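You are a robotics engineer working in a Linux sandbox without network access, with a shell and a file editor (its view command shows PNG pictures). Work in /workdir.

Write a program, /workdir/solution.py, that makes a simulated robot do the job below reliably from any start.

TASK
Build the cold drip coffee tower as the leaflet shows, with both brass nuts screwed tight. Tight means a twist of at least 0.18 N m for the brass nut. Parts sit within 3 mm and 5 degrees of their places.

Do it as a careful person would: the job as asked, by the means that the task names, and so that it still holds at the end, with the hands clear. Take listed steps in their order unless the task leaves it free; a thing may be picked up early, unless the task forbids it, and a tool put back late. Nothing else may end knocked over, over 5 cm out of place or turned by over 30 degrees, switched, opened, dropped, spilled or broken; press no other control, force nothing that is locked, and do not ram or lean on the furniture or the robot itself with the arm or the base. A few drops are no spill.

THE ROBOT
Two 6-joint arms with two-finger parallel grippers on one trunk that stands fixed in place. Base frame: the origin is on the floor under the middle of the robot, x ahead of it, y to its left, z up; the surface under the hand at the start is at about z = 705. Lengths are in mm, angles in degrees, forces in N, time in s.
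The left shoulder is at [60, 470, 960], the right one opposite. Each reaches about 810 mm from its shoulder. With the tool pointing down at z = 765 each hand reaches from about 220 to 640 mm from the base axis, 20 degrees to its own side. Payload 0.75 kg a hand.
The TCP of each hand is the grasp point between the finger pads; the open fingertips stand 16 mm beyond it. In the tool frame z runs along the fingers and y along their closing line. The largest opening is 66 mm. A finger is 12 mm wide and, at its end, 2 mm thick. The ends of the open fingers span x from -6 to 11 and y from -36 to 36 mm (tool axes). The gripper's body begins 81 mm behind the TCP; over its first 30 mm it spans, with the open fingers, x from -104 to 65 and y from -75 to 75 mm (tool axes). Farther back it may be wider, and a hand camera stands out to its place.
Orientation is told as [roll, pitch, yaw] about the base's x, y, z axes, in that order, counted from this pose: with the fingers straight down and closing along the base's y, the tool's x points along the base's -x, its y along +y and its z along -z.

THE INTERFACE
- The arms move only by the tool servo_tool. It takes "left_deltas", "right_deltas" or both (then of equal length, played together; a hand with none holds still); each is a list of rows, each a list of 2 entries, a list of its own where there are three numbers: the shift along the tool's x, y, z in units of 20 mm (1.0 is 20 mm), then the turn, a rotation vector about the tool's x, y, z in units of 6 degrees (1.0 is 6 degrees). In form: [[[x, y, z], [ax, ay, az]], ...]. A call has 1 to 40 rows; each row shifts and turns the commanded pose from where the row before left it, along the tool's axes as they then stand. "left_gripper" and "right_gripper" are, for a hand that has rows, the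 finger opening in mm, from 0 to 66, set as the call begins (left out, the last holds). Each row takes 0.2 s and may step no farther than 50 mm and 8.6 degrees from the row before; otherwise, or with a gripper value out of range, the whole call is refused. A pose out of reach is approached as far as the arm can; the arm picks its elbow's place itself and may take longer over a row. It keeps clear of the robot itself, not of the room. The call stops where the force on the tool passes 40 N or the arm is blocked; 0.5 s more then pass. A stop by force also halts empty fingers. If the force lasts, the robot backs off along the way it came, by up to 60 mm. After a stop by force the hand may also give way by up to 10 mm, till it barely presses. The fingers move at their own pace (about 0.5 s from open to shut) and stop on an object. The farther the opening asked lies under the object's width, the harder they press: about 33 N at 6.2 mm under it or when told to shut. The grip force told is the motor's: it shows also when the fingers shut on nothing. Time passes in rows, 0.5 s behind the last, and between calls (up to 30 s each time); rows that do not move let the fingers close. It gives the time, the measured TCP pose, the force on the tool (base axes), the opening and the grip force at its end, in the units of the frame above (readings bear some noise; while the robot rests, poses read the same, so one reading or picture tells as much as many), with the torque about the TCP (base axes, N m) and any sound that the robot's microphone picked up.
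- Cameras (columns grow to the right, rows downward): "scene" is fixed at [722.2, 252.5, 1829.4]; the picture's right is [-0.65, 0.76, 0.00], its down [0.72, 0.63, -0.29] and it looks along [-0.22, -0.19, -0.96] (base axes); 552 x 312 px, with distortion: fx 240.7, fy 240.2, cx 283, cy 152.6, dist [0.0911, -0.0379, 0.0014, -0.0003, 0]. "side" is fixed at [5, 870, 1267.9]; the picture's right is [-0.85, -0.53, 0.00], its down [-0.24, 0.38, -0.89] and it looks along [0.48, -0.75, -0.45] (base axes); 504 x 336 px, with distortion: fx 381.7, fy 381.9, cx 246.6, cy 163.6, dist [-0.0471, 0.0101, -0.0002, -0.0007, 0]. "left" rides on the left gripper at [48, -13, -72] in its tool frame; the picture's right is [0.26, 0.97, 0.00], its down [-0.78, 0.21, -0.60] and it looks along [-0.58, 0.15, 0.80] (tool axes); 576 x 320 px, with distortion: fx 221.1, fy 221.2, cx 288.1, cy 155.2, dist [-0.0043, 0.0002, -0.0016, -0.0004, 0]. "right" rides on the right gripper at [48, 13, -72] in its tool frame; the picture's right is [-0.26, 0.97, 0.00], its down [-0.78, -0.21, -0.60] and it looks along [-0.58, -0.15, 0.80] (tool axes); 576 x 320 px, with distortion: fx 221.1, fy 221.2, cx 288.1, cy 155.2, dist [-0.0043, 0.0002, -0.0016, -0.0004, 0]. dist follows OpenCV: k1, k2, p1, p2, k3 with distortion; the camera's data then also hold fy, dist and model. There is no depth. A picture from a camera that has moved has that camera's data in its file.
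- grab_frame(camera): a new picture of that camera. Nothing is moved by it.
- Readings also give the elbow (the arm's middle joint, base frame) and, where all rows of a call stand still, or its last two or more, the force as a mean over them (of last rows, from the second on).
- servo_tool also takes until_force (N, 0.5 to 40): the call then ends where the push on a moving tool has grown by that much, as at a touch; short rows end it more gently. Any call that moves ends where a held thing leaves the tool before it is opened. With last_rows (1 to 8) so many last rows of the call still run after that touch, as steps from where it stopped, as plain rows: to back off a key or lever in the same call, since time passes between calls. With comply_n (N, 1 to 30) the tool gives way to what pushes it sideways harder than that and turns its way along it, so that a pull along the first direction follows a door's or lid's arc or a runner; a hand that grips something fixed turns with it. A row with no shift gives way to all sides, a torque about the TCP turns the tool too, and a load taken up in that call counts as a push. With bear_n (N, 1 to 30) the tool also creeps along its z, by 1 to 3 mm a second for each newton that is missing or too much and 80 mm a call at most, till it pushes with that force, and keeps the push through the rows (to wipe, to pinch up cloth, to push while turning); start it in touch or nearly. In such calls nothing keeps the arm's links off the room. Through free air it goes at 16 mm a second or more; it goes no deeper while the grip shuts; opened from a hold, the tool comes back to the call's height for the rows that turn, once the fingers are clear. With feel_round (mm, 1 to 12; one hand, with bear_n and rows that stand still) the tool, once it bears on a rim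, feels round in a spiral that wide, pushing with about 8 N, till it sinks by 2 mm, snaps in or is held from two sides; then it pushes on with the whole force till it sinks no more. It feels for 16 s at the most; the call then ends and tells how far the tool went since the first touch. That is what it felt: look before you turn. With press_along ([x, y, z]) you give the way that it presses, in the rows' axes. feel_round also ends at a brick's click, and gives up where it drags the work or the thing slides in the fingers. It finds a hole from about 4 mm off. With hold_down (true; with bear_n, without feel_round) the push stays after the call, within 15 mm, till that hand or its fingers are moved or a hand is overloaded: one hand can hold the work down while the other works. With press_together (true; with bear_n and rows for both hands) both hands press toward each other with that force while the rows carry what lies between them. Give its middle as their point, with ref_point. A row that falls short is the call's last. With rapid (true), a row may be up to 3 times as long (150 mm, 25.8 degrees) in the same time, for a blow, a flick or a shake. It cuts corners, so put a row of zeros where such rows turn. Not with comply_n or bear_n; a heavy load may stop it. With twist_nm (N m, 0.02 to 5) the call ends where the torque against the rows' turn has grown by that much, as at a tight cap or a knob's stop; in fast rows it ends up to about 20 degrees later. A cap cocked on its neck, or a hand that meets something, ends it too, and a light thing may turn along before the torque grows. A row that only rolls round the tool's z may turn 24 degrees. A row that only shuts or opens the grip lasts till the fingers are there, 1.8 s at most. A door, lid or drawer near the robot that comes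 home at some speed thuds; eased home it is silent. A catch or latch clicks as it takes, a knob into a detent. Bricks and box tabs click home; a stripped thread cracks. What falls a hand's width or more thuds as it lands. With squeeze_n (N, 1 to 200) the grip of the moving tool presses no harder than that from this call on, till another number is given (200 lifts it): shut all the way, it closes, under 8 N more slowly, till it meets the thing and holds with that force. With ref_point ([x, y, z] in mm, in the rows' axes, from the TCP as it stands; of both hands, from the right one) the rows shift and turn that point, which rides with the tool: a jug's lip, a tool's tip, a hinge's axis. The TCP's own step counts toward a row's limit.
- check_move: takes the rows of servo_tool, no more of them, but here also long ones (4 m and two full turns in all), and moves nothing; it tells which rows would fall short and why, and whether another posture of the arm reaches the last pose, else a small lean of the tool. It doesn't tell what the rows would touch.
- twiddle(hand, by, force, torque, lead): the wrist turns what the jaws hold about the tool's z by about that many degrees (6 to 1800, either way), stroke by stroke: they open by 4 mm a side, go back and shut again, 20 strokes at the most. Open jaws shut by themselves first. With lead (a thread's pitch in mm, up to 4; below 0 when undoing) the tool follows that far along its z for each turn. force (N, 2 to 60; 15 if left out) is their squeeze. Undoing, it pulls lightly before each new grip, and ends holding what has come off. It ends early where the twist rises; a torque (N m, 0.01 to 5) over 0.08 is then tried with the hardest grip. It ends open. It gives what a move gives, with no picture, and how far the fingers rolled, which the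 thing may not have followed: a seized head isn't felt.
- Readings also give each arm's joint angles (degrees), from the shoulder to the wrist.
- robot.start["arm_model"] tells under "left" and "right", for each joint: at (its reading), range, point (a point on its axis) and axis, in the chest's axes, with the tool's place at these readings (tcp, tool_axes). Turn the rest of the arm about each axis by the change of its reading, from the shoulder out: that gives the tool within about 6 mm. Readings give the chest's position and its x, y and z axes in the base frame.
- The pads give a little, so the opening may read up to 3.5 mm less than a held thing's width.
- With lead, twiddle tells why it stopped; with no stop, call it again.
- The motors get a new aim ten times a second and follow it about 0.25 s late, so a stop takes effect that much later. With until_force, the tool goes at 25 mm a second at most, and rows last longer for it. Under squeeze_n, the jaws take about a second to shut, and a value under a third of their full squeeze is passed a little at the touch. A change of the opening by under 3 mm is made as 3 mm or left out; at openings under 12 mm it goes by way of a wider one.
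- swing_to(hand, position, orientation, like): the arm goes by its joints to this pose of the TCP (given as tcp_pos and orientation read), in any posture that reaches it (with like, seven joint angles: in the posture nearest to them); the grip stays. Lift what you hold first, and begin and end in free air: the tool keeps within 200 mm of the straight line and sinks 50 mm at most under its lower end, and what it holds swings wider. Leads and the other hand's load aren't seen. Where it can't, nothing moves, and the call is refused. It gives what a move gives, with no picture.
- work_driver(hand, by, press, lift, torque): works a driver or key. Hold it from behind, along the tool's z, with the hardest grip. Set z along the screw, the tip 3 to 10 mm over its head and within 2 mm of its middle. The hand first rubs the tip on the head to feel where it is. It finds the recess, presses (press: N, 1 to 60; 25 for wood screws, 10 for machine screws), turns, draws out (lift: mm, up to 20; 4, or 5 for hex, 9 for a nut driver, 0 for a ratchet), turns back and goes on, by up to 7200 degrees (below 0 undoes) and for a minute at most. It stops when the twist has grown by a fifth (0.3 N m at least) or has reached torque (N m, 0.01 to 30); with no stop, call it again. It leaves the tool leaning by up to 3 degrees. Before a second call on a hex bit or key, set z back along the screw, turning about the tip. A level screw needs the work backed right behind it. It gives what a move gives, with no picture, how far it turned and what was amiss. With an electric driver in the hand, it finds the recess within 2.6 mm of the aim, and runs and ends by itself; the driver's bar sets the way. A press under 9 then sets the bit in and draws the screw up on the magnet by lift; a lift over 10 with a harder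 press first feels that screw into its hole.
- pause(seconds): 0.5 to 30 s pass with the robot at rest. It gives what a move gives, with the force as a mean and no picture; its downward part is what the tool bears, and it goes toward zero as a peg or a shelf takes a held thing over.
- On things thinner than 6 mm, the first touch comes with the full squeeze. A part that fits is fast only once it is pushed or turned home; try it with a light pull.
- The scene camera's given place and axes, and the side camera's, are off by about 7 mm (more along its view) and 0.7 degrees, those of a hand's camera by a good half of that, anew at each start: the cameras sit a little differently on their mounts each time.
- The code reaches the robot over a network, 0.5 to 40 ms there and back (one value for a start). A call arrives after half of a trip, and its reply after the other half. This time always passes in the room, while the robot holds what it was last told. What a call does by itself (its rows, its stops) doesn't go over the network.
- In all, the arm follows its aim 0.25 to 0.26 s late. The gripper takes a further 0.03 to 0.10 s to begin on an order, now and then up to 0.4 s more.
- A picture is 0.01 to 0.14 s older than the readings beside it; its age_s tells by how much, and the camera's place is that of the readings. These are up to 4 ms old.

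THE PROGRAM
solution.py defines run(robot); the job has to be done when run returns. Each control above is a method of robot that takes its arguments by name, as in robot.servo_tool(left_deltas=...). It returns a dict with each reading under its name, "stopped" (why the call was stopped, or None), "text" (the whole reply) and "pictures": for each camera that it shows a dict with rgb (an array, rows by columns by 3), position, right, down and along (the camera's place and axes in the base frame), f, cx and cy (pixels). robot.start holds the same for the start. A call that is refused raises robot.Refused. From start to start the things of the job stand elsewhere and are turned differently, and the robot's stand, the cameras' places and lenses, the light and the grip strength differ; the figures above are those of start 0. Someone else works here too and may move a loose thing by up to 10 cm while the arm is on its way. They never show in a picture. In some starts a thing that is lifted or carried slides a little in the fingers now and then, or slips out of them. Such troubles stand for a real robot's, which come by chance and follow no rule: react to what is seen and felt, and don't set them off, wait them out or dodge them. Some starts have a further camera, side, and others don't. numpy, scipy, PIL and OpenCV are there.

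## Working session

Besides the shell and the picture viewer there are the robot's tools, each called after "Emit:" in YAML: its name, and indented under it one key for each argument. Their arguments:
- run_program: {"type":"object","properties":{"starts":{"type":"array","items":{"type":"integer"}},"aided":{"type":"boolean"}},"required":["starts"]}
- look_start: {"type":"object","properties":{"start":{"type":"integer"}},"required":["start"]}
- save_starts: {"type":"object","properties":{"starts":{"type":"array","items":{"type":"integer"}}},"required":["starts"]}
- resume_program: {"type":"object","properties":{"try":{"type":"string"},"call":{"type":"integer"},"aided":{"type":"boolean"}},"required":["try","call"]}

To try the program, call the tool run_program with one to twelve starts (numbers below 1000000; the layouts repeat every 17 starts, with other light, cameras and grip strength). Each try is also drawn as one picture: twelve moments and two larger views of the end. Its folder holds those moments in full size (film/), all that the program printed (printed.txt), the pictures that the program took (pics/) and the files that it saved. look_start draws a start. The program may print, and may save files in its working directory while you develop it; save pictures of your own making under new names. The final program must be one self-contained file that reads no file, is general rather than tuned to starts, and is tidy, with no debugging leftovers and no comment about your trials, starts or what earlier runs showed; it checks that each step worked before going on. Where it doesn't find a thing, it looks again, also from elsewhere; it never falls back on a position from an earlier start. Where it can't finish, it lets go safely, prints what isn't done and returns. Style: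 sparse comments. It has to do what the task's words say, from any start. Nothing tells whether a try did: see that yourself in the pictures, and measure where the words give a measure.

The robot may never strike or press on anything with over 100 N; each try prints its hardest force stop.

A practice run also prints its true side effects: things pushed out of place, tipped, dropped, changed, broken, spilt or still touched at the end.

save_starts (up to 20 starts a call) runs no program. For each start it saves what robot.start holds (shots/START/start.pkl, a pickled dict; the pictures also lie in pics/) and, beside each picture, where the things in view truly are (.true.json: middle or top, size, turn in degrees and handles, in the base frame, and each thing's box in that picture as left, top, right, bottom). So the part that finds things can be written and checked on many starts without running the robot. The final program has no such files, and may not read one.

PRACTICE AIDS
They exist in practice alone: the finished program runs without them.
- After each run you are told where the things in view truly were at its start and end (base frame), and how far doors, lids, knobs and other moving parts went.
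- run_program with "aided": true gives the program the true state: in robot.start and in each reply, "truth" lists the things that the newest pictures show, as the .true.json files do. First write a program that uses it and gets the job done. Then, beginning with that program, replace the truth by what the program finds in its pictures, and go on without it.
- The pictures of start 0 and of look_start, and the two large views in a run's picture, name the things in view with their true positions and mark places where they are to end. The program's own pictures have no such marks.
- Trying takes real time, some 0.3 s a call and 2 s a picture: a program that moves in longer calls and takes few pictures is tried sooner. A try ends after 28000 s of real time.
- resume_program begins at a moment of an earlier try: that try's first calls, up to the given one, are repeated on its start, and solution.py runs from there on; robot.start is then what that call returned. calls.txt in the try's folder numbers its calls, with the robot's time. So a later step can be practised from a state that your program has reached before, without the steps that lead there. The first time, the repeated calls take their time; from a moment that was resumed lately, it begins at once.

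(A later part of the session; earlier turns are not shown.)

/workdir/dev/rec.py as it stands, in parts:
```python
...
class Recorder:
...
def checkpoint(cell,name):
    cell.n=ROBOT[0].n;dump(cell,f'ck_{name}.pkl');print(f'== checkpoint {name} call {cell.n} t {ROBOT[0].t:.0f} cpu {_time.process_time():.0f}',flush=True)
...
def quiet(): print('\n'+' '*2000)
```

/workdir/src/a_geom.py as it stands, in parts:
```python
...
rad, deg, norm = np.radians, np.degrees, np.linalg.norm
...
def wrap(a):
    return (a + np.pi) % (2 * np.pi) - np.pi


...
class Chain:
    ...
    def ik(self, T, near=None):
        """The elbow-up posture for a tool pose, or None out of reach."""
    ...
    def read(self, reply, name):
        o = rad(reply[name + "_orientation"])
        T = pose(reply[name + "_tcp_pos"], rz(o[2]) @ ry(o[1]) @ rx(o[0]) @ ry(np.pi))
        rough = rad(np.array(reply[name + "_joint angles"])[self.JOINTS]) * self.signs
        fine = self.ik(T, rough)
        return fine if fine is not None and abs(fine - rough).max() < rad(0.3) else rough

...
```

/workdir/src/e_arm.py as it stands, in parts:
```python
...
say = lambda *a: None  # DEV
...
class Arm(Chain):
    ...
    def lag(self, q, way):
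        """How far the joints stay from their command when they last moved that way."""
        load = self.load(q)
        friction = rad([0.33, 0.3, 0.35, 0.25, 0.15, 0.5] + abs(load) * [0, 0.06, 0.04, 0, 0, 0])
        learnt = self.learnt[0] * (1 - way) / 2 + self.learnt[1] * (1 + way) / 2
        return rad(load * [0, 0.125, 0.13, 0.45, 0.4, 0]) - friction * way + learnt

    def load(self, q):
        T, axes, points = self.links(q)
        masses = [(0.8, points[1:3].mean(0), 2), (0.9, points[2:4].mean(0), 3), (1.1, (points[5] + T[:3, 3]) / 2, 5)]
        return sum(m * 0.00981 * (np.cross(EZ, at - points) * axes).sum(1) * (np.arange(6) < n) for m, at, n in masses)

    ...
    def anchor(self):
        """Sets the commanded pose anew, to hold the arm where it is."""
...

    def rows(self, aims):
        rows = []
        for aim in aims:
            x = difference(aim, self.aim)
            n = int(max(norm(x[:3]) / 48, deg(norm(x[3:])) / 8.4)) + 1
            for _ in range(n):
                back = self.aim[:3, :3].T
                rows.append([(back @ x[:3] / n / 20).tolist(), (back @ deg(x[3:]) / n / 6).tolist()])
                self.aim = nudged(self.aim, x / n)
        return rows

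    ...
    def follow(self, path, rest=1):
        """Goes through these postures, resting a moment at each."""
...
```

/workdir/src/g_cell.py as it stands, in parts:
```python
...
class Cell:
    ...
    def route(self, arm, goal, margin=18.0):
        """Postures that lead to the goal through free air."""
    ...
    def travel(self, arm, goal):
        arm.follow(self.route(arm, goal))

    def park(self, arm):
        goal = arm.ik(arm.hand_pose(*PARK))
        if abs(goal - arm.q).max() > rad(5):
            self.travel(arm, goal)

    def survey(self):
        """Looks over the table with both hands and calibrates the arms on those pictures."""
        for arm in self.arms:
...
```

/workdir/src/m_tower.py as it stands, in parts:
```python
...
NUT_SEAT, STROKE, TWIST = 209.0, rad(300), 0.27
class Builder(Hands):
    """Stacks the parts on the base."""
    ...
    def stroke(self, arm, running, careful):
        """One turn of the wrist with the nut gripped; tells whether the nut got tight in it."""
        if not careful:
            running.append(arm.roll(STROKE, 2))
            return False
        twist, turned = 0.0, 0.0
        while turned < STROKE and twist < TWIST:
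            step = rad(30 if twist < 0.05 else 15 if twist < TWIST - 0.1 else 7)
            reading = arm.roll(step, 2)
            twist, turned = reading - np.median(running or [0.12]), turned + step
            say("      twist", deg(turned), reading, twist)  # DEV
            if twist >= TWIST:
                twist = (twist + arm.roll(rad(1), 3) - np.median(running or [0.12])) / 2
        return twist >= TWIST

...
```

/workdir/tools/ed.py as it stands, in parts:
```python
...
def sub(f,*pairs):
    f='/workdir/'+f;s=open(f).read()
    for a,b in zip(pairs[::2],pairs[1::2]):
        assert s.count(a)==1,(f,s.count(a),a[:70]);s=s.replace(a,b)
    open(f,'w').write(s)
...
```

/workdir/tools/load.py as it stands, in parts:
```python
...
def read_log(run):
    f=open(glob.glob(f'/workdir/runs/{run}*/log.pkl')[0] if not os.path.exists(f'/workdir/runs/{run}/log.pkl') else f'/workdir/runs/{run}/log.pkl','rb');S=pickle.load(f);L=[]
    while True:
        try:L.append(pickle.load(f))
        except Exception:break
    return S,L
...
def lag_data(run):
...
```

```bash
cd /workdir && cat dev/rec.py dev/q8.py tools/load.py tools/lay.py tools/mkcell.py mk.sh; ls runs/025_start0 runs/025_start0/film; tail -c 1500 runs/025_start0/printed.txt | grep -v '^\s*$' | tail -5
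```

```text
import pickle, time as _time, traceback, os, io, glob
np.set_printoptions(precision=2, suppress=True, linewidth=220)
class Recorder:
    def __init__(s, robot, n=0):
        s.robot, s.start, s.Refused, s.n = robot, robot.start, robot.Refused, n
        s.f = open('log.pkl', 'wb'); pickle.dump(robot.start, s.f); s.last = robot.start; s.truth = robot.start.get('truth', []); s.t = robot.start['time']
    def __getattr__(s, name):
        if name.startswith('__'): raise AttributeError(name)
        def f(**k):
            s.n += 1
            try: r = getattr(s.robot, name)(**k)
            except s.Refused as e:
                pickle.dump((name, k, str(e)), s.f); raise
            pickle.dump((name, k, dict(r)), s.f); s.f.flush(); s.last = r
            if 'truth' in r: s.truth = r['truth']
            if 'time' in r: s.t = r['time']
            return r
        return f
KIND={'amber jar':'jar','jar strainer':'strainer','grounds cup':'cup','stemmed filter':'filter','drip spreader':'spreader','water tank':'tank','needle valve':'valve','tank lid':'lid','tower shelf':'shelf','brass sleeve':'sleeve','brass nut':'nut','drip tower base':'base','glassware board':'board','tower parts board':'board'}
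def true_body(t):
    k=KIND[t['name']];return Body(k,pose([t['centre'][0],t['centre'][1],t['centre'][2]-t['size'][2]/2 if k!='board' else 705],rz(rad(t['yaw']))))
class _P(pickle.Pickler):
    def persistent_id(s,o):
        if isinstance(o,type) and globals().get(o.__name__) is o: return ('c',o.__name__)
        if isinstance(o,Recorder): return ('r',)
        if isinstance(o,Shape):
            for k,v in SHAPES.items():
                if v is o: return ('s',k)
class _U(pickle.Unpickler):
    def persistent_load(s,p):
        return globals().get(p[1]) if p[0]=='c' else s.robot if p[0]=='r' else SHAPES[p[1]]
def _get(v): return {k:x for k,x in v.__dict__.items() if k!='smooth'}
def _set(v,d): v.__dict__.update(d);v.smooth=cv2.GaussianBlur(v.rgb.astype(np.float32),(0,0),0.5)
View.__getstate__=_get;View.__setstate__=_set
def dump(o,name):
    with open(name,'wb') as f:_P(f).dump(o)
def load(name,robot=None):
    with open(name,'rb') as f:
        u=_U(f);u.robot=robot;return u.load()
KEPT=[];ROBOT=[None]
def say(*a):
    print(*[round(float(x),2) if isinstance(x,(float,np.floating)) else x for x in a],flush=True)
def keep(views,bodies,others):
    KEPT.append((ROBOT[0].n if ROBOT[0] else 0,views,[Body(b.kind,b.T) for b in bodies],[Body(b.kind,b.T,b.shape) for b in others if b not in bodies]))
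    dump(KEPT[-1],f'kept{len(KEPT):03d}.pkl')
def checkpoint(cell,name):
    cell.n=ROBOT[0].n;dump(cell,f'ck_{name}.pkl');print(f'== checkpoint {name} call {cell.n} t {ROBOT[0].t:.0f} cpu {_time.process_time():.0f}',flush=True)
def resume(robot,file):
    robot=ROBOT[0]=Recorder(robot);cell=load(glob.glob('/workdir/'+file)[0],robot);robot.n=getattr(cell,'n',0)
    for a in cell.arms: a.note(robot.start)
    for a in cell.arms: a.anchor()
    return cell
def seed(cell,TR):
    cell.things=[true_body(t) for t in TR]
    for b,t in zip(cell.things,TR):
        vs=sorted([v for v in cell.views if v.sees(v.project(b.middle[None])[0])[0]],key=lambda v:norm(v.T[:3,3]-b.middle))[:12]
        for _ in(0,1):fit([freedom([b],(4,4,1.5 if t['tilt'] else .3),(10,10,1) if t['tilt'] else (.1,.1,1))],vs,cell.things)
    cell.tower=[b for b in cell.things if b.kind=='base'];cell.level()
def quiet(): print('\n'+' '*2000)
def run(robot):
    cell=resume(robot,'runs/021*/ck_8.pkl');robot=ROBOT[0];L,R=cell.arms
    cell.slots=STACK[:6]+[STACK[7],STACK[6],STACK[8]]
    for i in range(4):cell.level()
    st=cell.stroke;done=[]
    def stroke(arm,running,careful):
        t=st(arm,running,careful)
        if t and not done:
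            done.append(1);say('undo',np.array([arm.roll(-rad(3),2) for k in range(12)]));t=st(arm,running,True)
        return t
    cell.stroke=stroke
    try:
      for slot in STACK[9:11]:
        cell.install(slot);part=cell.tower.pop();cell.slots.pop()
        cell.screw(part,slot)
        cell.tower.append(part);cell.slots.append(slot._replace(z=209))
      del cell.stroke;checkpoint(cell,'nuts')
      for k in range(11,14):
        cell.install(STACK[k]);checkpoint(cell,str(k))
      for a in cell.arms:cell.park(a)
    except Exception: traceback.print_exc()
    quiet()
import pickle,glob,os,sys,time
os.environ['OMP_NUM_THREADS']='1';os.environ['OPENBLAS_NUM_THREADS']='1'
import numpy as np
for f in sorted(glob.glob('/workdir/src/[a-y]_*.py')): exec(compile(open(f).read(),f,'exec'))
np.set_printoptions(precision=2,suppress=True,linewidth=220)
def old_views(run,pick=None):
    D=pickle.load(open(f'/workdir/runs/{run}/log.pkl','rb'));C={h:Chain(D['start'],h) for h in('left','right')}
    P=[l for l in D['log'] if l['kind']=='pic' and l['cam'] in C]
    V=[View(l['pic'],C[l['cam']],C[l['cam']].read(l['read'],l['cam']),l['read'][l['cam']+'_opening']) for l in (P if pick is None else [P[i] for i in pick])]
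    return D,C,V
def show_cal():
    x,s=calibrate.info
    for k in(0,12): print(' off',deg(x[k:k+6]),'+-',deg(s[k:k+6]),'mount',x[k+6:k+9],deg(x[k+9:k+12]),'+-',s[k+6:k+9],deg(s[k+9:k+12]))
    print(' play rms',deg(x[24:-1].reshape(-1,6).std(0)),'table',x[-1].round(2),s[-1].round(2))
def mont(ims,name,cols=4):
    ims=list(ims)
    while len(ims)%cols: ims.append(ims[0]*0)
    cv2.imwrite(name,np.vstack([np.hstack(ims[k:k+cols]) for k in range(0,len(ims),cols)])[:,:,::-1])
def draw(view,bodies,T=None,scale=4,crop=None,others=(),pad=14,size=None,gamma=1,dots=True):
    T=view.T if T is None else T
    U=[outline(b,view,T,list(bodies)+list(others)+list(getattr(view,'hidden',[])),2.)[1] for b in bodies];A=np.vstack(U)
    if crop is None or len(A)==0: l,t,r,b=0,0,*view.size
    if crop is True and len(A):
        c=(A.min(0)+A.max(0))/2;h=(A.max(0)-A.min(0)).max()/2+pad;l,t=c-h;r,b=c+h
    elif crop is not None and crop is not True: l,t,r,b=crop
    if size: scale=size/(r-l)
    M=np.array([[scale,0,-l*scale],[0,scale,-t*scale]],float)
    src=view.rgb if gamma==1 else (255*(view.rgb/255.)**gamma).astype(np.uint8)
    im=cv2.warpAffine(src,M,(size,size) if size else (int((r-l)*scale),int((b-t)*scale)),flags=cv2.INTER_CUBIC)
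    if dots:
      for k,u in enumerate(U):
        for p in (u-[l,t])*scale: cv2.circle(im,(int(p[0]*8),int(p[1]*8)),8,[(255,0,255),(0,255,0),(0,0,255),(255,0,0),(0,255,255)][k%5],-1,cv2.LINE_AA,3)
    return im
def run4():
    D,C,V=old_views('004_start13');cal=pickle.load(open('/workdir/runs/004_start13/cal.pkl','rb'))
    for c,(o,m) in zip(C.values(),cal[-2:]): c.offsets,c.mount=o,m
    for v,p in zip(V,cal): v.play=p;v.locate()
    return D,C,V
KIND={'amber jar':'jar','jar strainer':'strainer','grounds cup':'cup','stemmed filter':'filter','drip spreader':'spreader','water tank':'tank','needle valve':'valve','tank lid':'lid','tower shelf':'shelf','brass sleeve':'sleeve','brass nut':'nut','drip tower base':'base','glassware board':'board','tower parts board':'board'}
def true_body(t):
    k=KIND[t['name']];return Body(k,pose([t['centre'][0],t['centre'][1],t['centre'][2]-t['size'][2]/2 if k!='board' else 705],rz(rad(t['yaw']))))
def read_log(run):
    f=open(glob.glob(f'/workdir/runs/{run}*/log.pkl')[0] if not os.path.exists(f'/workdir/runs/{run}/log.pkl') else f'/workdir/runs/{run}/log.pkl','rb');S=pickle.load(f);L=[]
    while True:
        try:L.append(pickle.load(f))
        except Exception:break
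    return S,L
def log_views(run,n=None):
    S,L=read_log(run);C={h:Chain(S,h) for h in('left','right')};last=S;V=[];TR={}
    for name,k,r in L:
        if isinstance(r,str):continue
        if 'time' in r:last=r
        if name=='grab_frame' and k['camera'] in C:
            h=k['camera'];V.append(View(r['pictures'][h],C[h],C[h].read(last,h),last[h+'_opening']));V[-1].truth=r.get('truth')
            for t in r.get('truth',[]):
                if t['name'] in KIND: TR[t['name'],tuple(np.round(np.array(t['centre'])/10))]=t
            if len(V)==n:break
    return S,C,V,list(TR.values())
def check_truth(V,TR,kinds=('tank','strainer','shelf','cup','sleeve','filter','lid','spreader','base')):
    B=[true_body(t) for t in TR];o=[]
    for b,tt in zip(B,TR):
        if tt['tilt'] or b.kind not in kinds:continue
        vs=sorted([v for v in V if v.sees(v.project(b.middle[None])[0])[0]],key=lambda v:norm(v.T[:3,3]-b.middle))[:12]
        m=b.middle;fit([freedom([b],(3,3,3),(.3,.3,1))],vs,B);o.append(f'{b.kind[:3]}{b.middle-m}'.replace('  ',' '))
    print('  ',*o)
exec(compile(open('/workdir/dev/rec.py').read(),'rec','exec'))
def offline_cell(run,cls=None):
    S,C,V,TR=log_views(run);_,L=read_log(run)
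    class Fake: start=S
    r=Recorder.__new__(Recorder);r.__dict__.update(start=S)
    cell=(cls or Cell)(r);V=V[:12]+V[16:28] if len(V)==32 else V[:24]
    for v in V: v.chain=cell.arms[v.chain is C['right']]
    cell.views=V;f=f'/workdir/runs/{run}/M.pkl'
    global table_matches
    tm=table_matches
    if not os.path.exists(f): pickle.dump(tm(V),open(f,'wb'))
    table_matches=lambda v:pickle.load(open(f,'rb'))
    cell.counts=calibrate(cell.arms,V);table_matches=tm
    last=[x for x in L if not isinstance(x[2],str) and 'time' in x[2]][-1][2]
    for a in cell.arms:a.note(last)
    return cell,TR
def meridian(v,b,cam=None,s=.12,wide=36,x0=0,zr=None,gamma=.75):
    cam=v.T if cam is None else cam
    e=apply(inverse(b.T),cam[:3,3])-[x0,0,0];side=unit(np.cross(EZ,e));z0,z1=zr or (-4,b.shape.height+4)
    U,W=np.meshgrid(np.arange(-wide,wide,s),np.arange(z1,z0,-s));pts=U[...,None]*side+W[...,None]*EZ+[x0,0,0]
    im=cv2.remap((255*(v.rgb/255.)**gamma).astype(np.uint8),v.project(apply(b.T,pts),cam)[0].astype(np.float32),None,cv2.INTER_CUBIC)
    o=im.copy()
    for a in range(-wide//5*5+5,wide,5):
        x=int((a+wide)/s);cv2.line(o,(x,0),(x,im.shape[0]),(0,255,0) if a%10 else (255,0,0),1)
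        if a%10==0:cv2.putText(im,str(a),(x+2,12),0,.4,(0,0,255))
    for a in range(int(z0)//5*5+5,int(z1),5):
        y=int((z1-a)/s);cv2.line(o,(0,y),(im.shape[1],y),(0,255,0) if a%10 else (255,0,0),1)
        if a%10==0:cv2.putText(im,str(a),(2,y-2),0,.4,(0,0,255))
    return cv2.addWeighted(im,.7,o,.3,0),e
def rowimg(ims):
    h=max(i.shape[0] for i in ims);return np.hstack([np.pad(i,((0,h-i.shape[0]),(0,4),(0,0))) for i in ims])
def colimg(ims,name):
    w=max(i.shape[1] for i in ims);cv2.imwrite(name,np.vstack([np.pad(i,((0,4),(0,w-i.shape[1]),(0,0))) for i in ims])[:,:,::-1])
def hough(pairs,R,Z,s=.25,x0=0,vis=True):
    r,z=np.meshgrid(R,Z);H=np.zeros(r.shape);N=H+1e-9
    for v,b in pairs:
        g=[cv2.Sobel(v.smooth,-1,1-k,k,ksize=1) for k in(0,1)];eye=apply(inverse(b.T),v.T[:3,3]);h=np.zeros(r.shape);n=h.copy()
        for a in np.linspace(0,2*np.pi,60,endpoint=False):
            P=np.stack([x0+r*np.cos(a),r*np.sin(a),z],-1);uv=v.project(apply(b.T,P))[0];t=unit(v.project(apply(b.T,P+[-.1*np.sin(a),.1*np.cos(a),0]))[0]-uv)
            gx,gy=[cv2.remap(x,uv.astype(np.float32),None,cv2.INTER_LINEAR) for x in g]
            m=norm(gx*t[...,1:]-gy*t[...,:1],axis=2);w=v.sees(uv)*1.
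            if vis: w*=~b.shape.blocks(P.reshape(-1,3),eye,1.5).reshape(r.shape)
            h+=w*np.sqrt(m);n+=w
        H+=h;N+=n
    return H/(N+12)
def heat(H,R,Z,sh,px=10,x0=0):
    s=R[1]-R[0];k=px*s;im=cv2.applyColorMap(np.uint8(255*np.clip((H/H.max()-.25)/.75,0,1)),cv2.COLORMAP_INFERNO)[::-1,:,::-1]
    im=cv2.resize(np.ascontiguousarray(im),None,fx=k,fy=k,interpolation=cv2.INTER_CUBIC)
    for r,z,x in sh.rings:
        if x==x0:cv2.drawMarker(im,(int((r-R[0]+s/2)*px),int((Z[-1]-z+s/2)*px)),(0,255,255),0,7)
    return im
def peaks(H,R,Z,n=9):
    from scipy.ndimage import maximum_filter
    i,j=np.nonzero(H==maximum_filter(H,7));o=np.argsort(-H[i,j])[:n]
    return ' '.join(f'({R[j[k]]:.1f},{Z[i[k]]:.1f}|{H[i[k],j[k]]:.1f})' for k in o)
def kept(run,k): return load(glob.glob(f'/workdir/runs/{run}*/kept{k:03d}.pkl')[0])
def show_kept(run,ks,name,scale=1.5,cols=2,crop=None):
    ims=[]
    for k in ks:
        n,V,B,O=kept(run,k)
        for v in V:
            im=draw(v,B,v.fitted,scale,crop,O,gamma=.8);cv2.putText(im,f'{k} call {n} {v.chain.name}',(5,18),0,.6,(255,255,0),2);ims.append(im)
    mont(ims,name,cols)
def lag_data(run):
    S,L=read_log(run);cell=load('ck/cell0.pkl');out=[];aim={};hist={}
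    for n,(name,k,r) in enumerate(L):
        if isinstance(r,str):continue
        for a in cell.arms:
            h=a.name
            if name=='swing_to' and k['hand']==h:
                o=rad(k['orientation']);aim[h]=pose(k['position'],rz(o[2])@ry(o[1])@rx(o[0])@ry(np.pi));hist[h]=[]
            if name=='servo_tool' and h+'_deltas' in k and h in aim:
                qs=[]
                for s,t in k[h+'_deltas']:
                    aim[h]=aim[h]@pose(np.array(s)*20,rot(rad(np.array(t)*6)));qs.append(a.ik(aim[h]))
                if any(q is None for q in qs): continue
                q=a.read(r,h);out.append(dict(n=n,arm=h,q=q,cmd=np.array(qs),aim=aim[h],T=a.fk(q),load=a.load(q),r=r))
    return out
import json,glob,numpy as np
KIND={'amber jar':'jar','jar strainer':'strainer','grounds cup':'cup','stemmed filter':'filter','drip spreader':'spreader','water tank':'tank','needle valve':'valve','tank lid':'lid','tower shelf':'shelf','brass sleeve':'sleeve','brass nut':'nut','drip tower base':'base','glassware board':'boardL','tower parts board':'boardR'}
def layout(s):
    T={}
    for f in glob.glob(f'/workdir/shots/{s}/pics/*.true.json'):
        for t in json.load(open(f))['things']:
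            if t['name'] in KIND: T[t['name'],tuple(t['centre'])]=t
    return list(T.values())
if __name__=='__main__':
  for s in range(17):
    T=layout(s);b=[t for t in T if 'base' in t['name']][0];c=np.array(b['centre'])
    o=f"{s} n{len(T)} base{c[:2].astype(int)} {b['yaw']:.0f}"
    for t in T:
        k=KIND[t['name']];d=(np.array(t['centre'])-c)[:2].astype(int)
        if 'board' in k: o+=f" {k[-1]}{d}{t['yaw']:.0f}"
    for t in T:
        k=KIND[t['name']];d=(np.array(t['centre'])-c)[:2].astype(int)
        if k=='shelf': o+=f" sh{np.array(t['centre'][:2],int)}{t['yaw']:.0f}/{t['tilt']}"
        elif k!='base' and abs(d[1])<200: o+=f" {k}{d}"
    print(o.replace('[ ','[').replace('  ',' '))
exec(open('tools/load.py').read())
def mk(run,out):
    cell,TR=offline_cell(run,Builder);seed(cell,TR);cell.n=71
    dump(cell,out);return cell
if __name__=='__main__':
  for s in sys.argv[1:]: mk(f'012_start{s}',f'ck/cell{s}.pkl')
#!/bin/sh
# usage: mk.sh [dev files...]  -> solution.py
cd /workdir && cat src/[a-y]_*.py "$@" > solution.py && python -c "compile(open('solution.py').read(),'s','exec')"
runs/025_start0:
calls.txt
ck_nuts.pkl
film
film.png
kept001.pkl
kept002.pkl
kept003.pkl
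kept004.pkl
kept005.pkl
kept006.pkl
kept007.pkl
kept008.pkl
kept009.pkl
kept010.pkl
kept011.pkl
kept012.pkl
kept013.pkl
kept014.pkl
kept015.pkl
kept016.pkl
kept017.pkl
kept018.pkl
kept019.pkl
kept020.pkl
kept021.pkl
kept022.pkl
kept023.pkl
kept024.pkl
kept025.pkl
kept026.pkl
kept027.pkl
kept028.pkl
kept029.pkl
kept030.pkl
kept031.pkl
kept032.pkl
log.pkl
pics
printed.txt
solution.py

runs/025_start0/film:
00_692s.png
01_729s.png
02_768s.png
03_809s.png
04_853s.png
05_900s.png
06_900s.png
07_948s.png
08_1000s.png
09_1053s.png
10_1112s.png
11_1112s.png
```

```bash
cd /workdir && grep -v '^\s*$' runs/025_start0/printed.txt | tail -22; cat > /tmp/a.py <<'E'
exec(open('tools/load.py').read())
S,L=read_log('025_start0')
print(len(L))
cell=load('runs/025_start0/ck_nuts.pkl');a=cell.arms[0]
print(deg(a.learnt),deg(a.offsets))
D=lag_data('025_start0')
for d in D[-14:]:
    if d['arm']=='left':print(d['n'],len(d['cmd']),'q',deg(d['q']),'cmd-q',deg(d['cmd'][-1]-d['q']),'aim',d['aim'][:3,3],'T',d['T'][:3,3],d['r']['left_force'],d['r']['stopped'])
print([ (n,l[0]) for n,l in enumerate(L)][-16:])
print(L[-3][2]['text'][:1200])
E
python /tmp/a.py
```

```text
      twist 105.0 0.3 0.18
      twist 112.0 0.4 0.28
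    measured 0.71 0.55 103 [0.28 0.16 0.52]
    tight at 0.28
== checkpoint nuts call 689 t 1092 cpu 12
  tank plan 14.65 left (array([ 2.7 , -0.  , 65.09]), np.float64(35.00000000000002))
    refit tank [-0.36 -0.26 -1.01] 0.7 179
    at grasp [-8.34 26.76  6.01]
    opening 0.0
Traceback (most recent call last):
  File "solution.py", line 1626, in run
    cell.install(STACK[k]);checkpoint(cell,str(k))
    ~~~~~~~~~~~~^^^^^^^^^^
  File "solution.py", line 1381, in install
    arm, turn = self.fetch(slot)
                ~~~~~~~~~~^^^^^^
  File "solution.py", line 1377, in fetch
    self.pick(arm, part, G)
    ~~~~~~~~~^^^^^^^^^^^^^^
  File "solution.py", line 1157, in pick
    raise Trouble(f"the fingers missed the {part.kind}")
<run_path>.Trouble: the fingers missed the tank
277
[[-0.06 -0.04  0.16 -0.1   0.11 -0.11]
 [ 0.09  0.29 -0.02  0.09  0.04 -0.19]] [-1.23  0.42 -0.3   1.52 -2.35 -1.08]
261 4 q [-53.37  29.51  70.47  -1.71  82.12 -36.51] cmd-q [ 0.08 -1.   -0.84 -0.12  0.12  6.96] aim [348.47  72.5  953.04] T [346.2  75.1 940.2] [5.0, -7.8, 3.2] None
262 1 q [-53.41  29.57  70.38  -1.64  82.21 -36.85] cmd-q [ 0.12 -1.05 -0.75 -0.19  0.04  5.31] aim [348.47  72.5  953.04] T [346.2  75.  940.2] [6.8, -7.5, 2.8] None
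263 2 q [-53.39  29.56  70.39  -1.64  82.21 -36.84] cmd-q [ 0.1  -1.05 -0.76 -0.19  0.04  5.29] aim [348.47  72.5  953.04] T [346.3  75.1 940.2] [-0.9, 1.0, -0.5] None
264 4 q [-53.39  28.76  67.52  -1.51  85.48 -43.04] cmd-q [ 0.24 -1.8  -1.19 -0.28  0.27  5.81] aim [350.03  72.63 983.63] T [347.2  74.7 962. ] [1.3, -2.2, -5.4] None
266 1 q [-53.38  28.7   67.43  -1.44  85.54 -43.04] cmd-q [ 0.23 -1.74 -1.11 -0.35  0.2   5.81] aim [350.03  72.63 983.63] T [347.5  74.8 962.9] [1.5, -1.5, 0.2] None
267 15 q [-25.76  40.58  83.04  -8.66  23.37  12.25] cmd-q [-0.52  3.43 -7.92 -5.15  4.32  8.06] aim [609.54 173.84 823.53] T [594.7 198.7 816.3] [-0.8, 1.8, 3.8] None
268 1 q [-25.8  40.6  83.   -8.6  23.4  12.3] cmd-q [-0.49  3.41 -7.88 -5.21  4.29  8.01] aim [609.54 173.84 823.53] T [594.62 198.38 816.27] [-0.5, 0.8, 3.4] None
270 8 q [-26.16  50.58  70.95  -6.07  24.78   8.7 ] cmd-q [ -1.2    4.43 -10.72  -5.28   5.28   8.15] aim [642.29 146.53 792.95] T [627.2 181.5 781.9] [-11.5, 5.3, 2.6] None
271 4 q [-26.42  53.62  66.5   -7.    26.16   9.67] cmd-q [ -1.16   4.81 -11.7   -4.53   5.95   7.55] aim [650.09 137.86 785.62] T [635.1 172.3 773.9] [-12.4, 6.2, 3.6] None
272 4 q [-26.41  52.02  69.74  -7.18  25.54  10.17] cmd-q [ -1.04   3.29 -10.89  -4.77   5.71   7.6 ] aim [643.38 142.73 796.69] T [625.2 177.3 772.3] [-2.8, 0.7, -2.7] None
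273 4 q [-26.44  53.6   66.43  -7.58  26.4   10.17] cmd-q [ -1.14   4.83 -11.63  -3.64   5.72   5.98] aim [650.3  138.37 785.52] T [634.4 171.3 774.2] [-12.4, 6.2, 3.6] None
274 4 q [-26.38  51.75  70.07  -7.37  25.08  10.21] cmd-q [ -1.07   3.56 -11.22  -4.58   6.16   7.57] aim [643.38 142.73 796.69] T [625.6 177.3 774.1] [-5.3, 2.2, -1.4] None
275 4 q [-26.44  53.67  66.44  -6.73  26.35   9.  ] cmd-q [ -1.14   4.76 -11.64  -4.5    5.77   7.16] aim [650.3  138.37 785.52] T [634.8 172.6 773.3] [-12.7, 7.3, 3.7] None
276 8 q [-26.44  53.8   66.3   -7.44  26.21   9.47] cmd-q [ -1.14   4.64 -11.5   -3.78   5.9    6.68] aim [650.3  138.37 785.52] T [635.1 171.3 773.2] [-1.2, 0.1, 2.1] None
[(261, 'servo_tool'), (262, 'servo_tool'), (263, 'servo_tool'), (264, 'servo_tool'), (265, 'grab_frame'), (266, 'servo_tool'), (267, 'servo_tool'), (268, 'servo_tool'), (269, 'grab_frame'), (270, 'servo_tool'), (271, 'servo_tool'), (272, 'servo_tool'), (273, 'servo_tool'), (274, 'servo_tool'), (275, 'servo_tool'), (276, 'servo_tool')]
time: 1105.9
left_tcp_pos: [625.6, 177.3, 774.1]
left_orientation: [-0.8, -33.4, -30.6]
left_force: [-5.3, 2.2, -1.4]
left_wrist_torque: [-0.07, -0.13, 0.06]
left_opening: 66.0
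left_finger_force: 0.0
left_joint angles: [26.4, 51.7, 0.0, 70.0, 7.2, 25.2, -10.1]
left_elbow: [304.0, 349.1, 1099.2]
right_tcp_pos: [264.5, -521.9, 1011.8]
right_orientation: [-1.4, -1.0, 3.0]
right_force: [-0.6, 0.1, 0.1]
right_wrist_torque: [-0.01, -0.01, -0.02]
right_opening: 51.3
right_finger_force: 0.1
right_joint angles: [-13.3, -28.5, 0.0, 126.3, -1.1, 80.9, -16.1]
right_elbow: [-27.9, -449.1, 1252.0]
left joints allow a turn about the tool's z of: [160.0, -180.0]
chest position: [-0.1, 0.1, 960.0]
chest axes: [[1.0, 0.0, 0.0], [0.0, 1.0, 0.0], [0.0, 0.0, 1.0]]
```

View /workdir/runs/025_start0/film/11_1112s.png

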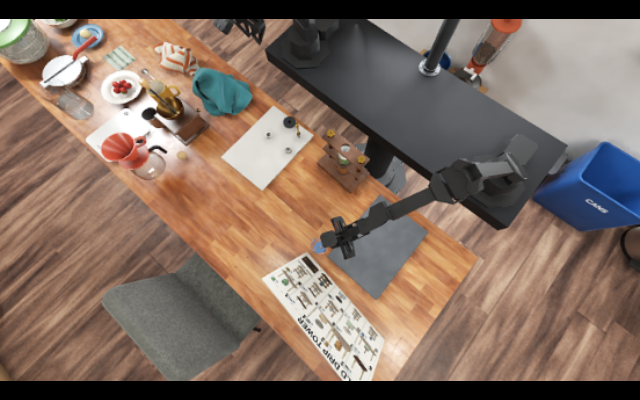

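```bash
cd /workdir && cat > /tmp/a.py <<'E'
exec(open('tools/load.py').read())
D=lag_data('025_start0')
prev=0
for d in D:
    if d['arm']=='left':
        e=deg(d['cmd'][-1]-d['q'])
        if d['n']>225:print(d['n'],len(d['cmd']),'q5',deg(d['q'])[5].round(1),'cmd',deg(d['cmd'][-1,5]).round(1),'e',e[5].round(1),d['r']['stopped'], [l for l in d['r']['text'].split('\n') if 'turn about' in l or 'short' in l or 'reach' in l])
E
python /tmp/a.py
```

```text
226 4 q5 -59.0 cmd -52.4 e 6.6 None ["left joints allow a turn about the tool's z of: [230.0, -110.0]"]
227 4 q5 -29.0 cmd -22.4 e 6.6 None ["left joints allow a turn about the tool's z of: [200.0, -140.0]"]
228 4 q5 1.2 cmd 7.6 e 6.4 None ["left joints allow a turn about the tool's z of: [170.0, -170.0]"]
229 4 q5 31.0 cmd 37.6 e 6.5 None ["left joints allow a turn about the tool's z of: [140.0, -200.0]"]
230 4 q5 61.1 cmd 67.6 e 6.5 None ["left joints allow a turn about the tool's z of: [110.0, -230.0]"]
231 3 q5 76.2 cmd 82.6 e 6.4 None ["left joints allow a turn about the tool's z of: [90.0, -250.0]"]
232 3 q5 91.2 cmd 97.6 e 6.4 None ["left joints allow a turn about the tool's z of: [80.0, -260.0]"]
233 4 q5 121.3 cmd 127.6 e 6.3 None ["left joints allow a turn about the tool's z of: [50.0, -290.0]"]
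234 4 q5 151.3 cmd 157.6 e 6.3 None ["left joints allow a turn about the tool's z of: [20.0, -320.0]"]
235 2 q5 151.3 cmd 157.6 e 6.3 None ["left joints allow a turn about the tool's z of: [20.0, -320.0]"]
236 14 q5 -148.2 cmd -142.6 e 5.6 None ["left joints allow a turn about the tool's z of: [320.0, -20.0]"]
238 1 q5 -148.2 cmd -142.6 e 5.6 None ["left joints allow a turn about the tool's z of: [320.0, -20.0]"]
239 6 q5 -148.3 cmd -142.6 e 5.7 None ["left joints allow a turn about the tool's z of: [320.0, -20.0]"]
240 4 q5 -118.8 cmd -112.6 e 6.2 None ["left joints allow a turn about the tool's z of: [290.0, -50.0]"]
241 4 q5 -88.9 cmd -82.6 e 6.3 None ["left joints allow a turn about the tool's z of: [260.0, -80.0]"]
242 4 q5 -59.1 cmd -52.6 e 6.5 None ["left joints allow a turn about the tool's z of: [230.0, -110.0]"]
243 4 q5 -29.1 cmd -22.6 e 6.5 None ["left joints allow a turn about the tool's z of: [200.0, -140.0]"]
244 3 q5 -13.8 cmd -7.6 e 6.2 None ["left joints allow a turn about the tool's z of: [180.0, -160.0]"]
245 4 q5 15.9 cmd 22.4 e 6.5 None ["left joints allow a turn about the tool's z of: [150.0, -190.0]"]
246 4 q5 46.0 cmd 52.4 e 6.4 None ["left joints allow a turn about the tool's z of: [120.0, -220.0]"]
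247 4 q5 76.1 cmd 82.4 e 6.3 None ["left joints allow a turn about the tool's z of: [90.0, -250.0]"]
248 4 q5 106.0 cmd 112.4 e 6.4 None ["left joints allow a turn about the tool's z of: [60.0, -280.0]"]
249 4 q5 136.1 cmd 142.4 e 6.3 None ["left joints allow a turn about the tool's z of: [30.0, -310.0]"]
250 4 q5 166.1 cmd 172.4 e 6.3 None ["left joints allow a turn about the tool's z of: [0.0, -340.0]"]
251 2 q5 166.1 cmd 172.4 e 6.3 None ["left joints allow a turn about the tool's z of: [0.0, -340.0]"]
252 15 q5 -147.9 cmd -142.6 e 5.3 None ["left joints allow a turn about the tool's z of: [320.0, -20.0]"]
254 1 q5 -148.0 cmd -142.5 e 5.4 None ["left joints allow a turn about the tool's z of: [320.0, -20.0]"]
255 6 q5 -148.3 cmd -142.5 e 5.7 None ["left joints allow a turn about the tool's z of: [320.0, -20.0]"]
256 4 q5 -118.9 cmd -112.5 e 6.4 None ["left joints allow a turn about the tool's z of: [290.0, -50.0]"]
257 4 q5 -88.8 cmd -82.5 e 6.3 None ["left joints allow a turn about the tool's z of: [260.0, -80.0]"]
258 4 q5 -59.2 cmd -52.5 e 6.7 None ["left joints allow a turn about the tool's z of: [230.0, -110.0]"]
259 3 q5 -44.1 cmd -37.5 e 6.6 None ["left joints allow a turn about the tool's z of: [210.0, -130.0]"]
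260 3 q5 -37.2 cmd -30.5 e 6.6 None ["left joints allow a turn about the tool's z of: [210.0, -130.0]"]
261 4 q5 -36.5 cmd -29.5 e 7.0 None ["left joints allow a turn about the tool's z of: [210.0, -140.0]"]
262 1 q5 -36.9 cmd -31.5 e 5.3 None ["left joints allow a turn about the tool's z of: [210.0, -130.0]"]
263 2 q5 -36.8 cmd -31.5 e 5.3 None ["left joints allow a turn about the tool's z of: [210.0, -130.0]"]
264 4 q5 -43.0 cmd -37.2 e 5.8 None ["left joints allow a turn about the tool's z of: [210.0, -130.0]"]
266 1 q5 -43.0 cmd -37.2 e 5.8 None ["left joints allow a turn about the tool's z of: [210.0, -130.0]"]
267 15 q5 12.3 cmd 20.3 e 8.1 None ["left joints allow a turn about the tool's z of: [160.0, -180.0]"]
268 1 q5 12.3 cmd 20.3 e 8.0 None ["left joints allow a turn about the tool's z of: [160.0, -180.0]"]
270 8 q5 8.7 cmd 16.8 e 8.1 None ["left joints allow a turn about the tool's z of: [160.0, -180.0]"]
271 4 q5 9.7 cmd 17.2 e 7.6 None ["left joints allow a turn about the tool's z of: [160.0, -180.0]"]
272 4 q5 10.2 cmd 17.8 e 7.6 None ["left joints allow a turn about the tool's z of: [160.0, -180.0]"]
273 4 q5 10.2 cmd 16.2 e 6.0 None ["left joints allow a turn about the tool's z of: [160.0, -180.0]"]
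274 4 q5 10.2 cmd 17.8 e 7.6 None ["left joints allow a turn about the tool's z of: [160.0, -180.0]"]
275 4 q5 9.0 cmd 16.2 e 7.2 None ["left joints allow a turn about the tool's z of: [160.0, -180.0]"]
276 8 q5 9.5 cmd 16.2 e 6.7 None ["left joints allow a turn about the tool's z of: [160.0, -180.0]"]
```

```bash
cd /workdir && cat > /tmp/a.py <<'E'
exec(open('tools/load.py').read())
D=lag_data('025_start0')
prev=0
for d in D:
    if d['arm']=='left':
        e=deg(d['cmd'][-1]-d['q'])
        if abs(e[5]-prev)>1.6:print(d['n'],len(d['cmd']),'q5',deg(d['q'])[5].round(1),'cmd',deg(d['cmd'][-1,5]).round(1),'e',e[5].round(1))
        prev=e[5]
E
python /tmp/a.py
```

```text
218 4 q5 174.8 cmd -178.8 e -353.5
220 15 q5 -148.0 cmd -142.5 e 5.6
262 1 q5 -36.9 cmd -31.5 e 5.3
267 15 q5 12.3 cmd 20.3 e 8.1
273 4 q5 10.2 cmd 16.2 e 6.0
```

```bash
cd /workdir && tail -22 runs/012_start0/solution.py; grep -v '^\s*$' runs/012_start3/printed.txt | head; ls runs/012_start0; cat tools/ed.py; du -sh runs; df -h . | tail -1
```

```text
            pickle.dump((name, k, dict(r)), s.f); s.f.flush(); s.log.append(name); s.last = r
            if 'truth' in r: s.truth = r['truth']
            return r
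        return f
def run(robot):
    robot=Recorder(robot);arms=[];arms+=[Arm(robot,n,arms) for n in('left','right')]
    FR=[];V=[]
    def go(a,q):
        q0=a.q;r=a.follow([q],rest=2)
        if r['stopped']:print('STOP',r['stopped'])
        FR.append((a.name,q0,a.q,a.ik(a.aim,a.q),a.way.copy()))
    for a in arms:
        a.anchor();T=a.T
        if T[2,3]<1010: go(a,a.ik(shifted(T,[0,0,1010-T[2,3]])))
        go(a,a.ik(a.hand_pose(*PARK)))
    for a in arms:
        for s in SURVEY:
            go(a,a.ik(a.hand_pose(*s)));V.append(a.look())
        for o in(50,30,12,66):
            a.grip(o);a.look()
        go(a,a.ik(a.hand_pose(*PARK)))
    pickle.dump(FR,open('fr.pkl','wb'))
M.pkl
calls.txt
film
film.png
fr.pkl
log.pkl
pics
printed.txt
solution.py
import re
def sub(f,*pairs):
    f='/workdir/'+f;s=open(f).read()
    for a,b in zip(pairs[::2],pairs[1::2]):
        assert s.count(a)==1,(f,s.count(a),a[:70]);s=s.replace(a,b)
    open(f,'w').write(s)
def put(f,name,new,indent=4):
    "replace def/method by name"
    f='/workdir/'+f;s=open(f).read();p=' '*indent
    m=re.search(rf'^{p}def {name}\(.*?(?=^ {{0,{indent}}}\S|\Z)',s,re.S|re.M);assert m,name
    old=m.group(0);tail=old[len(old.rstrip('\n')):]
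    s=s[:m.start()]+(new.strip('\n')+tail if new.strip() else '')+s[m.end():]
    open(f,'w').write(s)
1.4G	runs
/dev/vda        252G  3.0G   79G   4% /
```

```bash
cd /workdir && cat > /tmp/e.py <<'E'
exec(open('/workdir/tools/ed.py').read())
sub('src/m_tower.py','''            step = rad(30 if twist < 0.05 else 15 if twist < TWIST - 0.1 else 7)
''','''            step = min(rad(30 if twist < 0.05 else 15 if twist < TWIST - 0.1 else 7), STROKE - turned + rad(5))
''')
sub('src/e_arm.py','''    def rows(self, aims):
''','''    def astray(self):
        """Whether the arm stands farther from its command than sag and friction explain."""
        q = self.ik(self.aim)
        return q is None or abs(wrap(self.told - q - self.lag(self.q, self.way))).max() > rad(2.5)

    def rows(self, aims):
''')
sub('src/g_cell.py','''        arm.follow(self.route(arm, goal))
''','''        if arm.astray():
            say("    astray")  # DEV
            arm.anchor()
        arm.follow(self.route(arm, goal))
''','''            self.travel(arm, goal)

''','''            self.travel(arm, goal)
            arm.anchor()

''')
E
python /tmp/e.py; cat > dev/s1.py <<'E'
def run(robot):
    robot=ROBOT[0]=Recorder(robot);cell=Builder(robot)
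    try:
        print(cell.survey());checkpoint(cell,'survey')
    except Exception: traceback.print_exc()
    quiet()
E
./mk.sh dev/rec.py dev/s1.py
```

```text
(no output)
```

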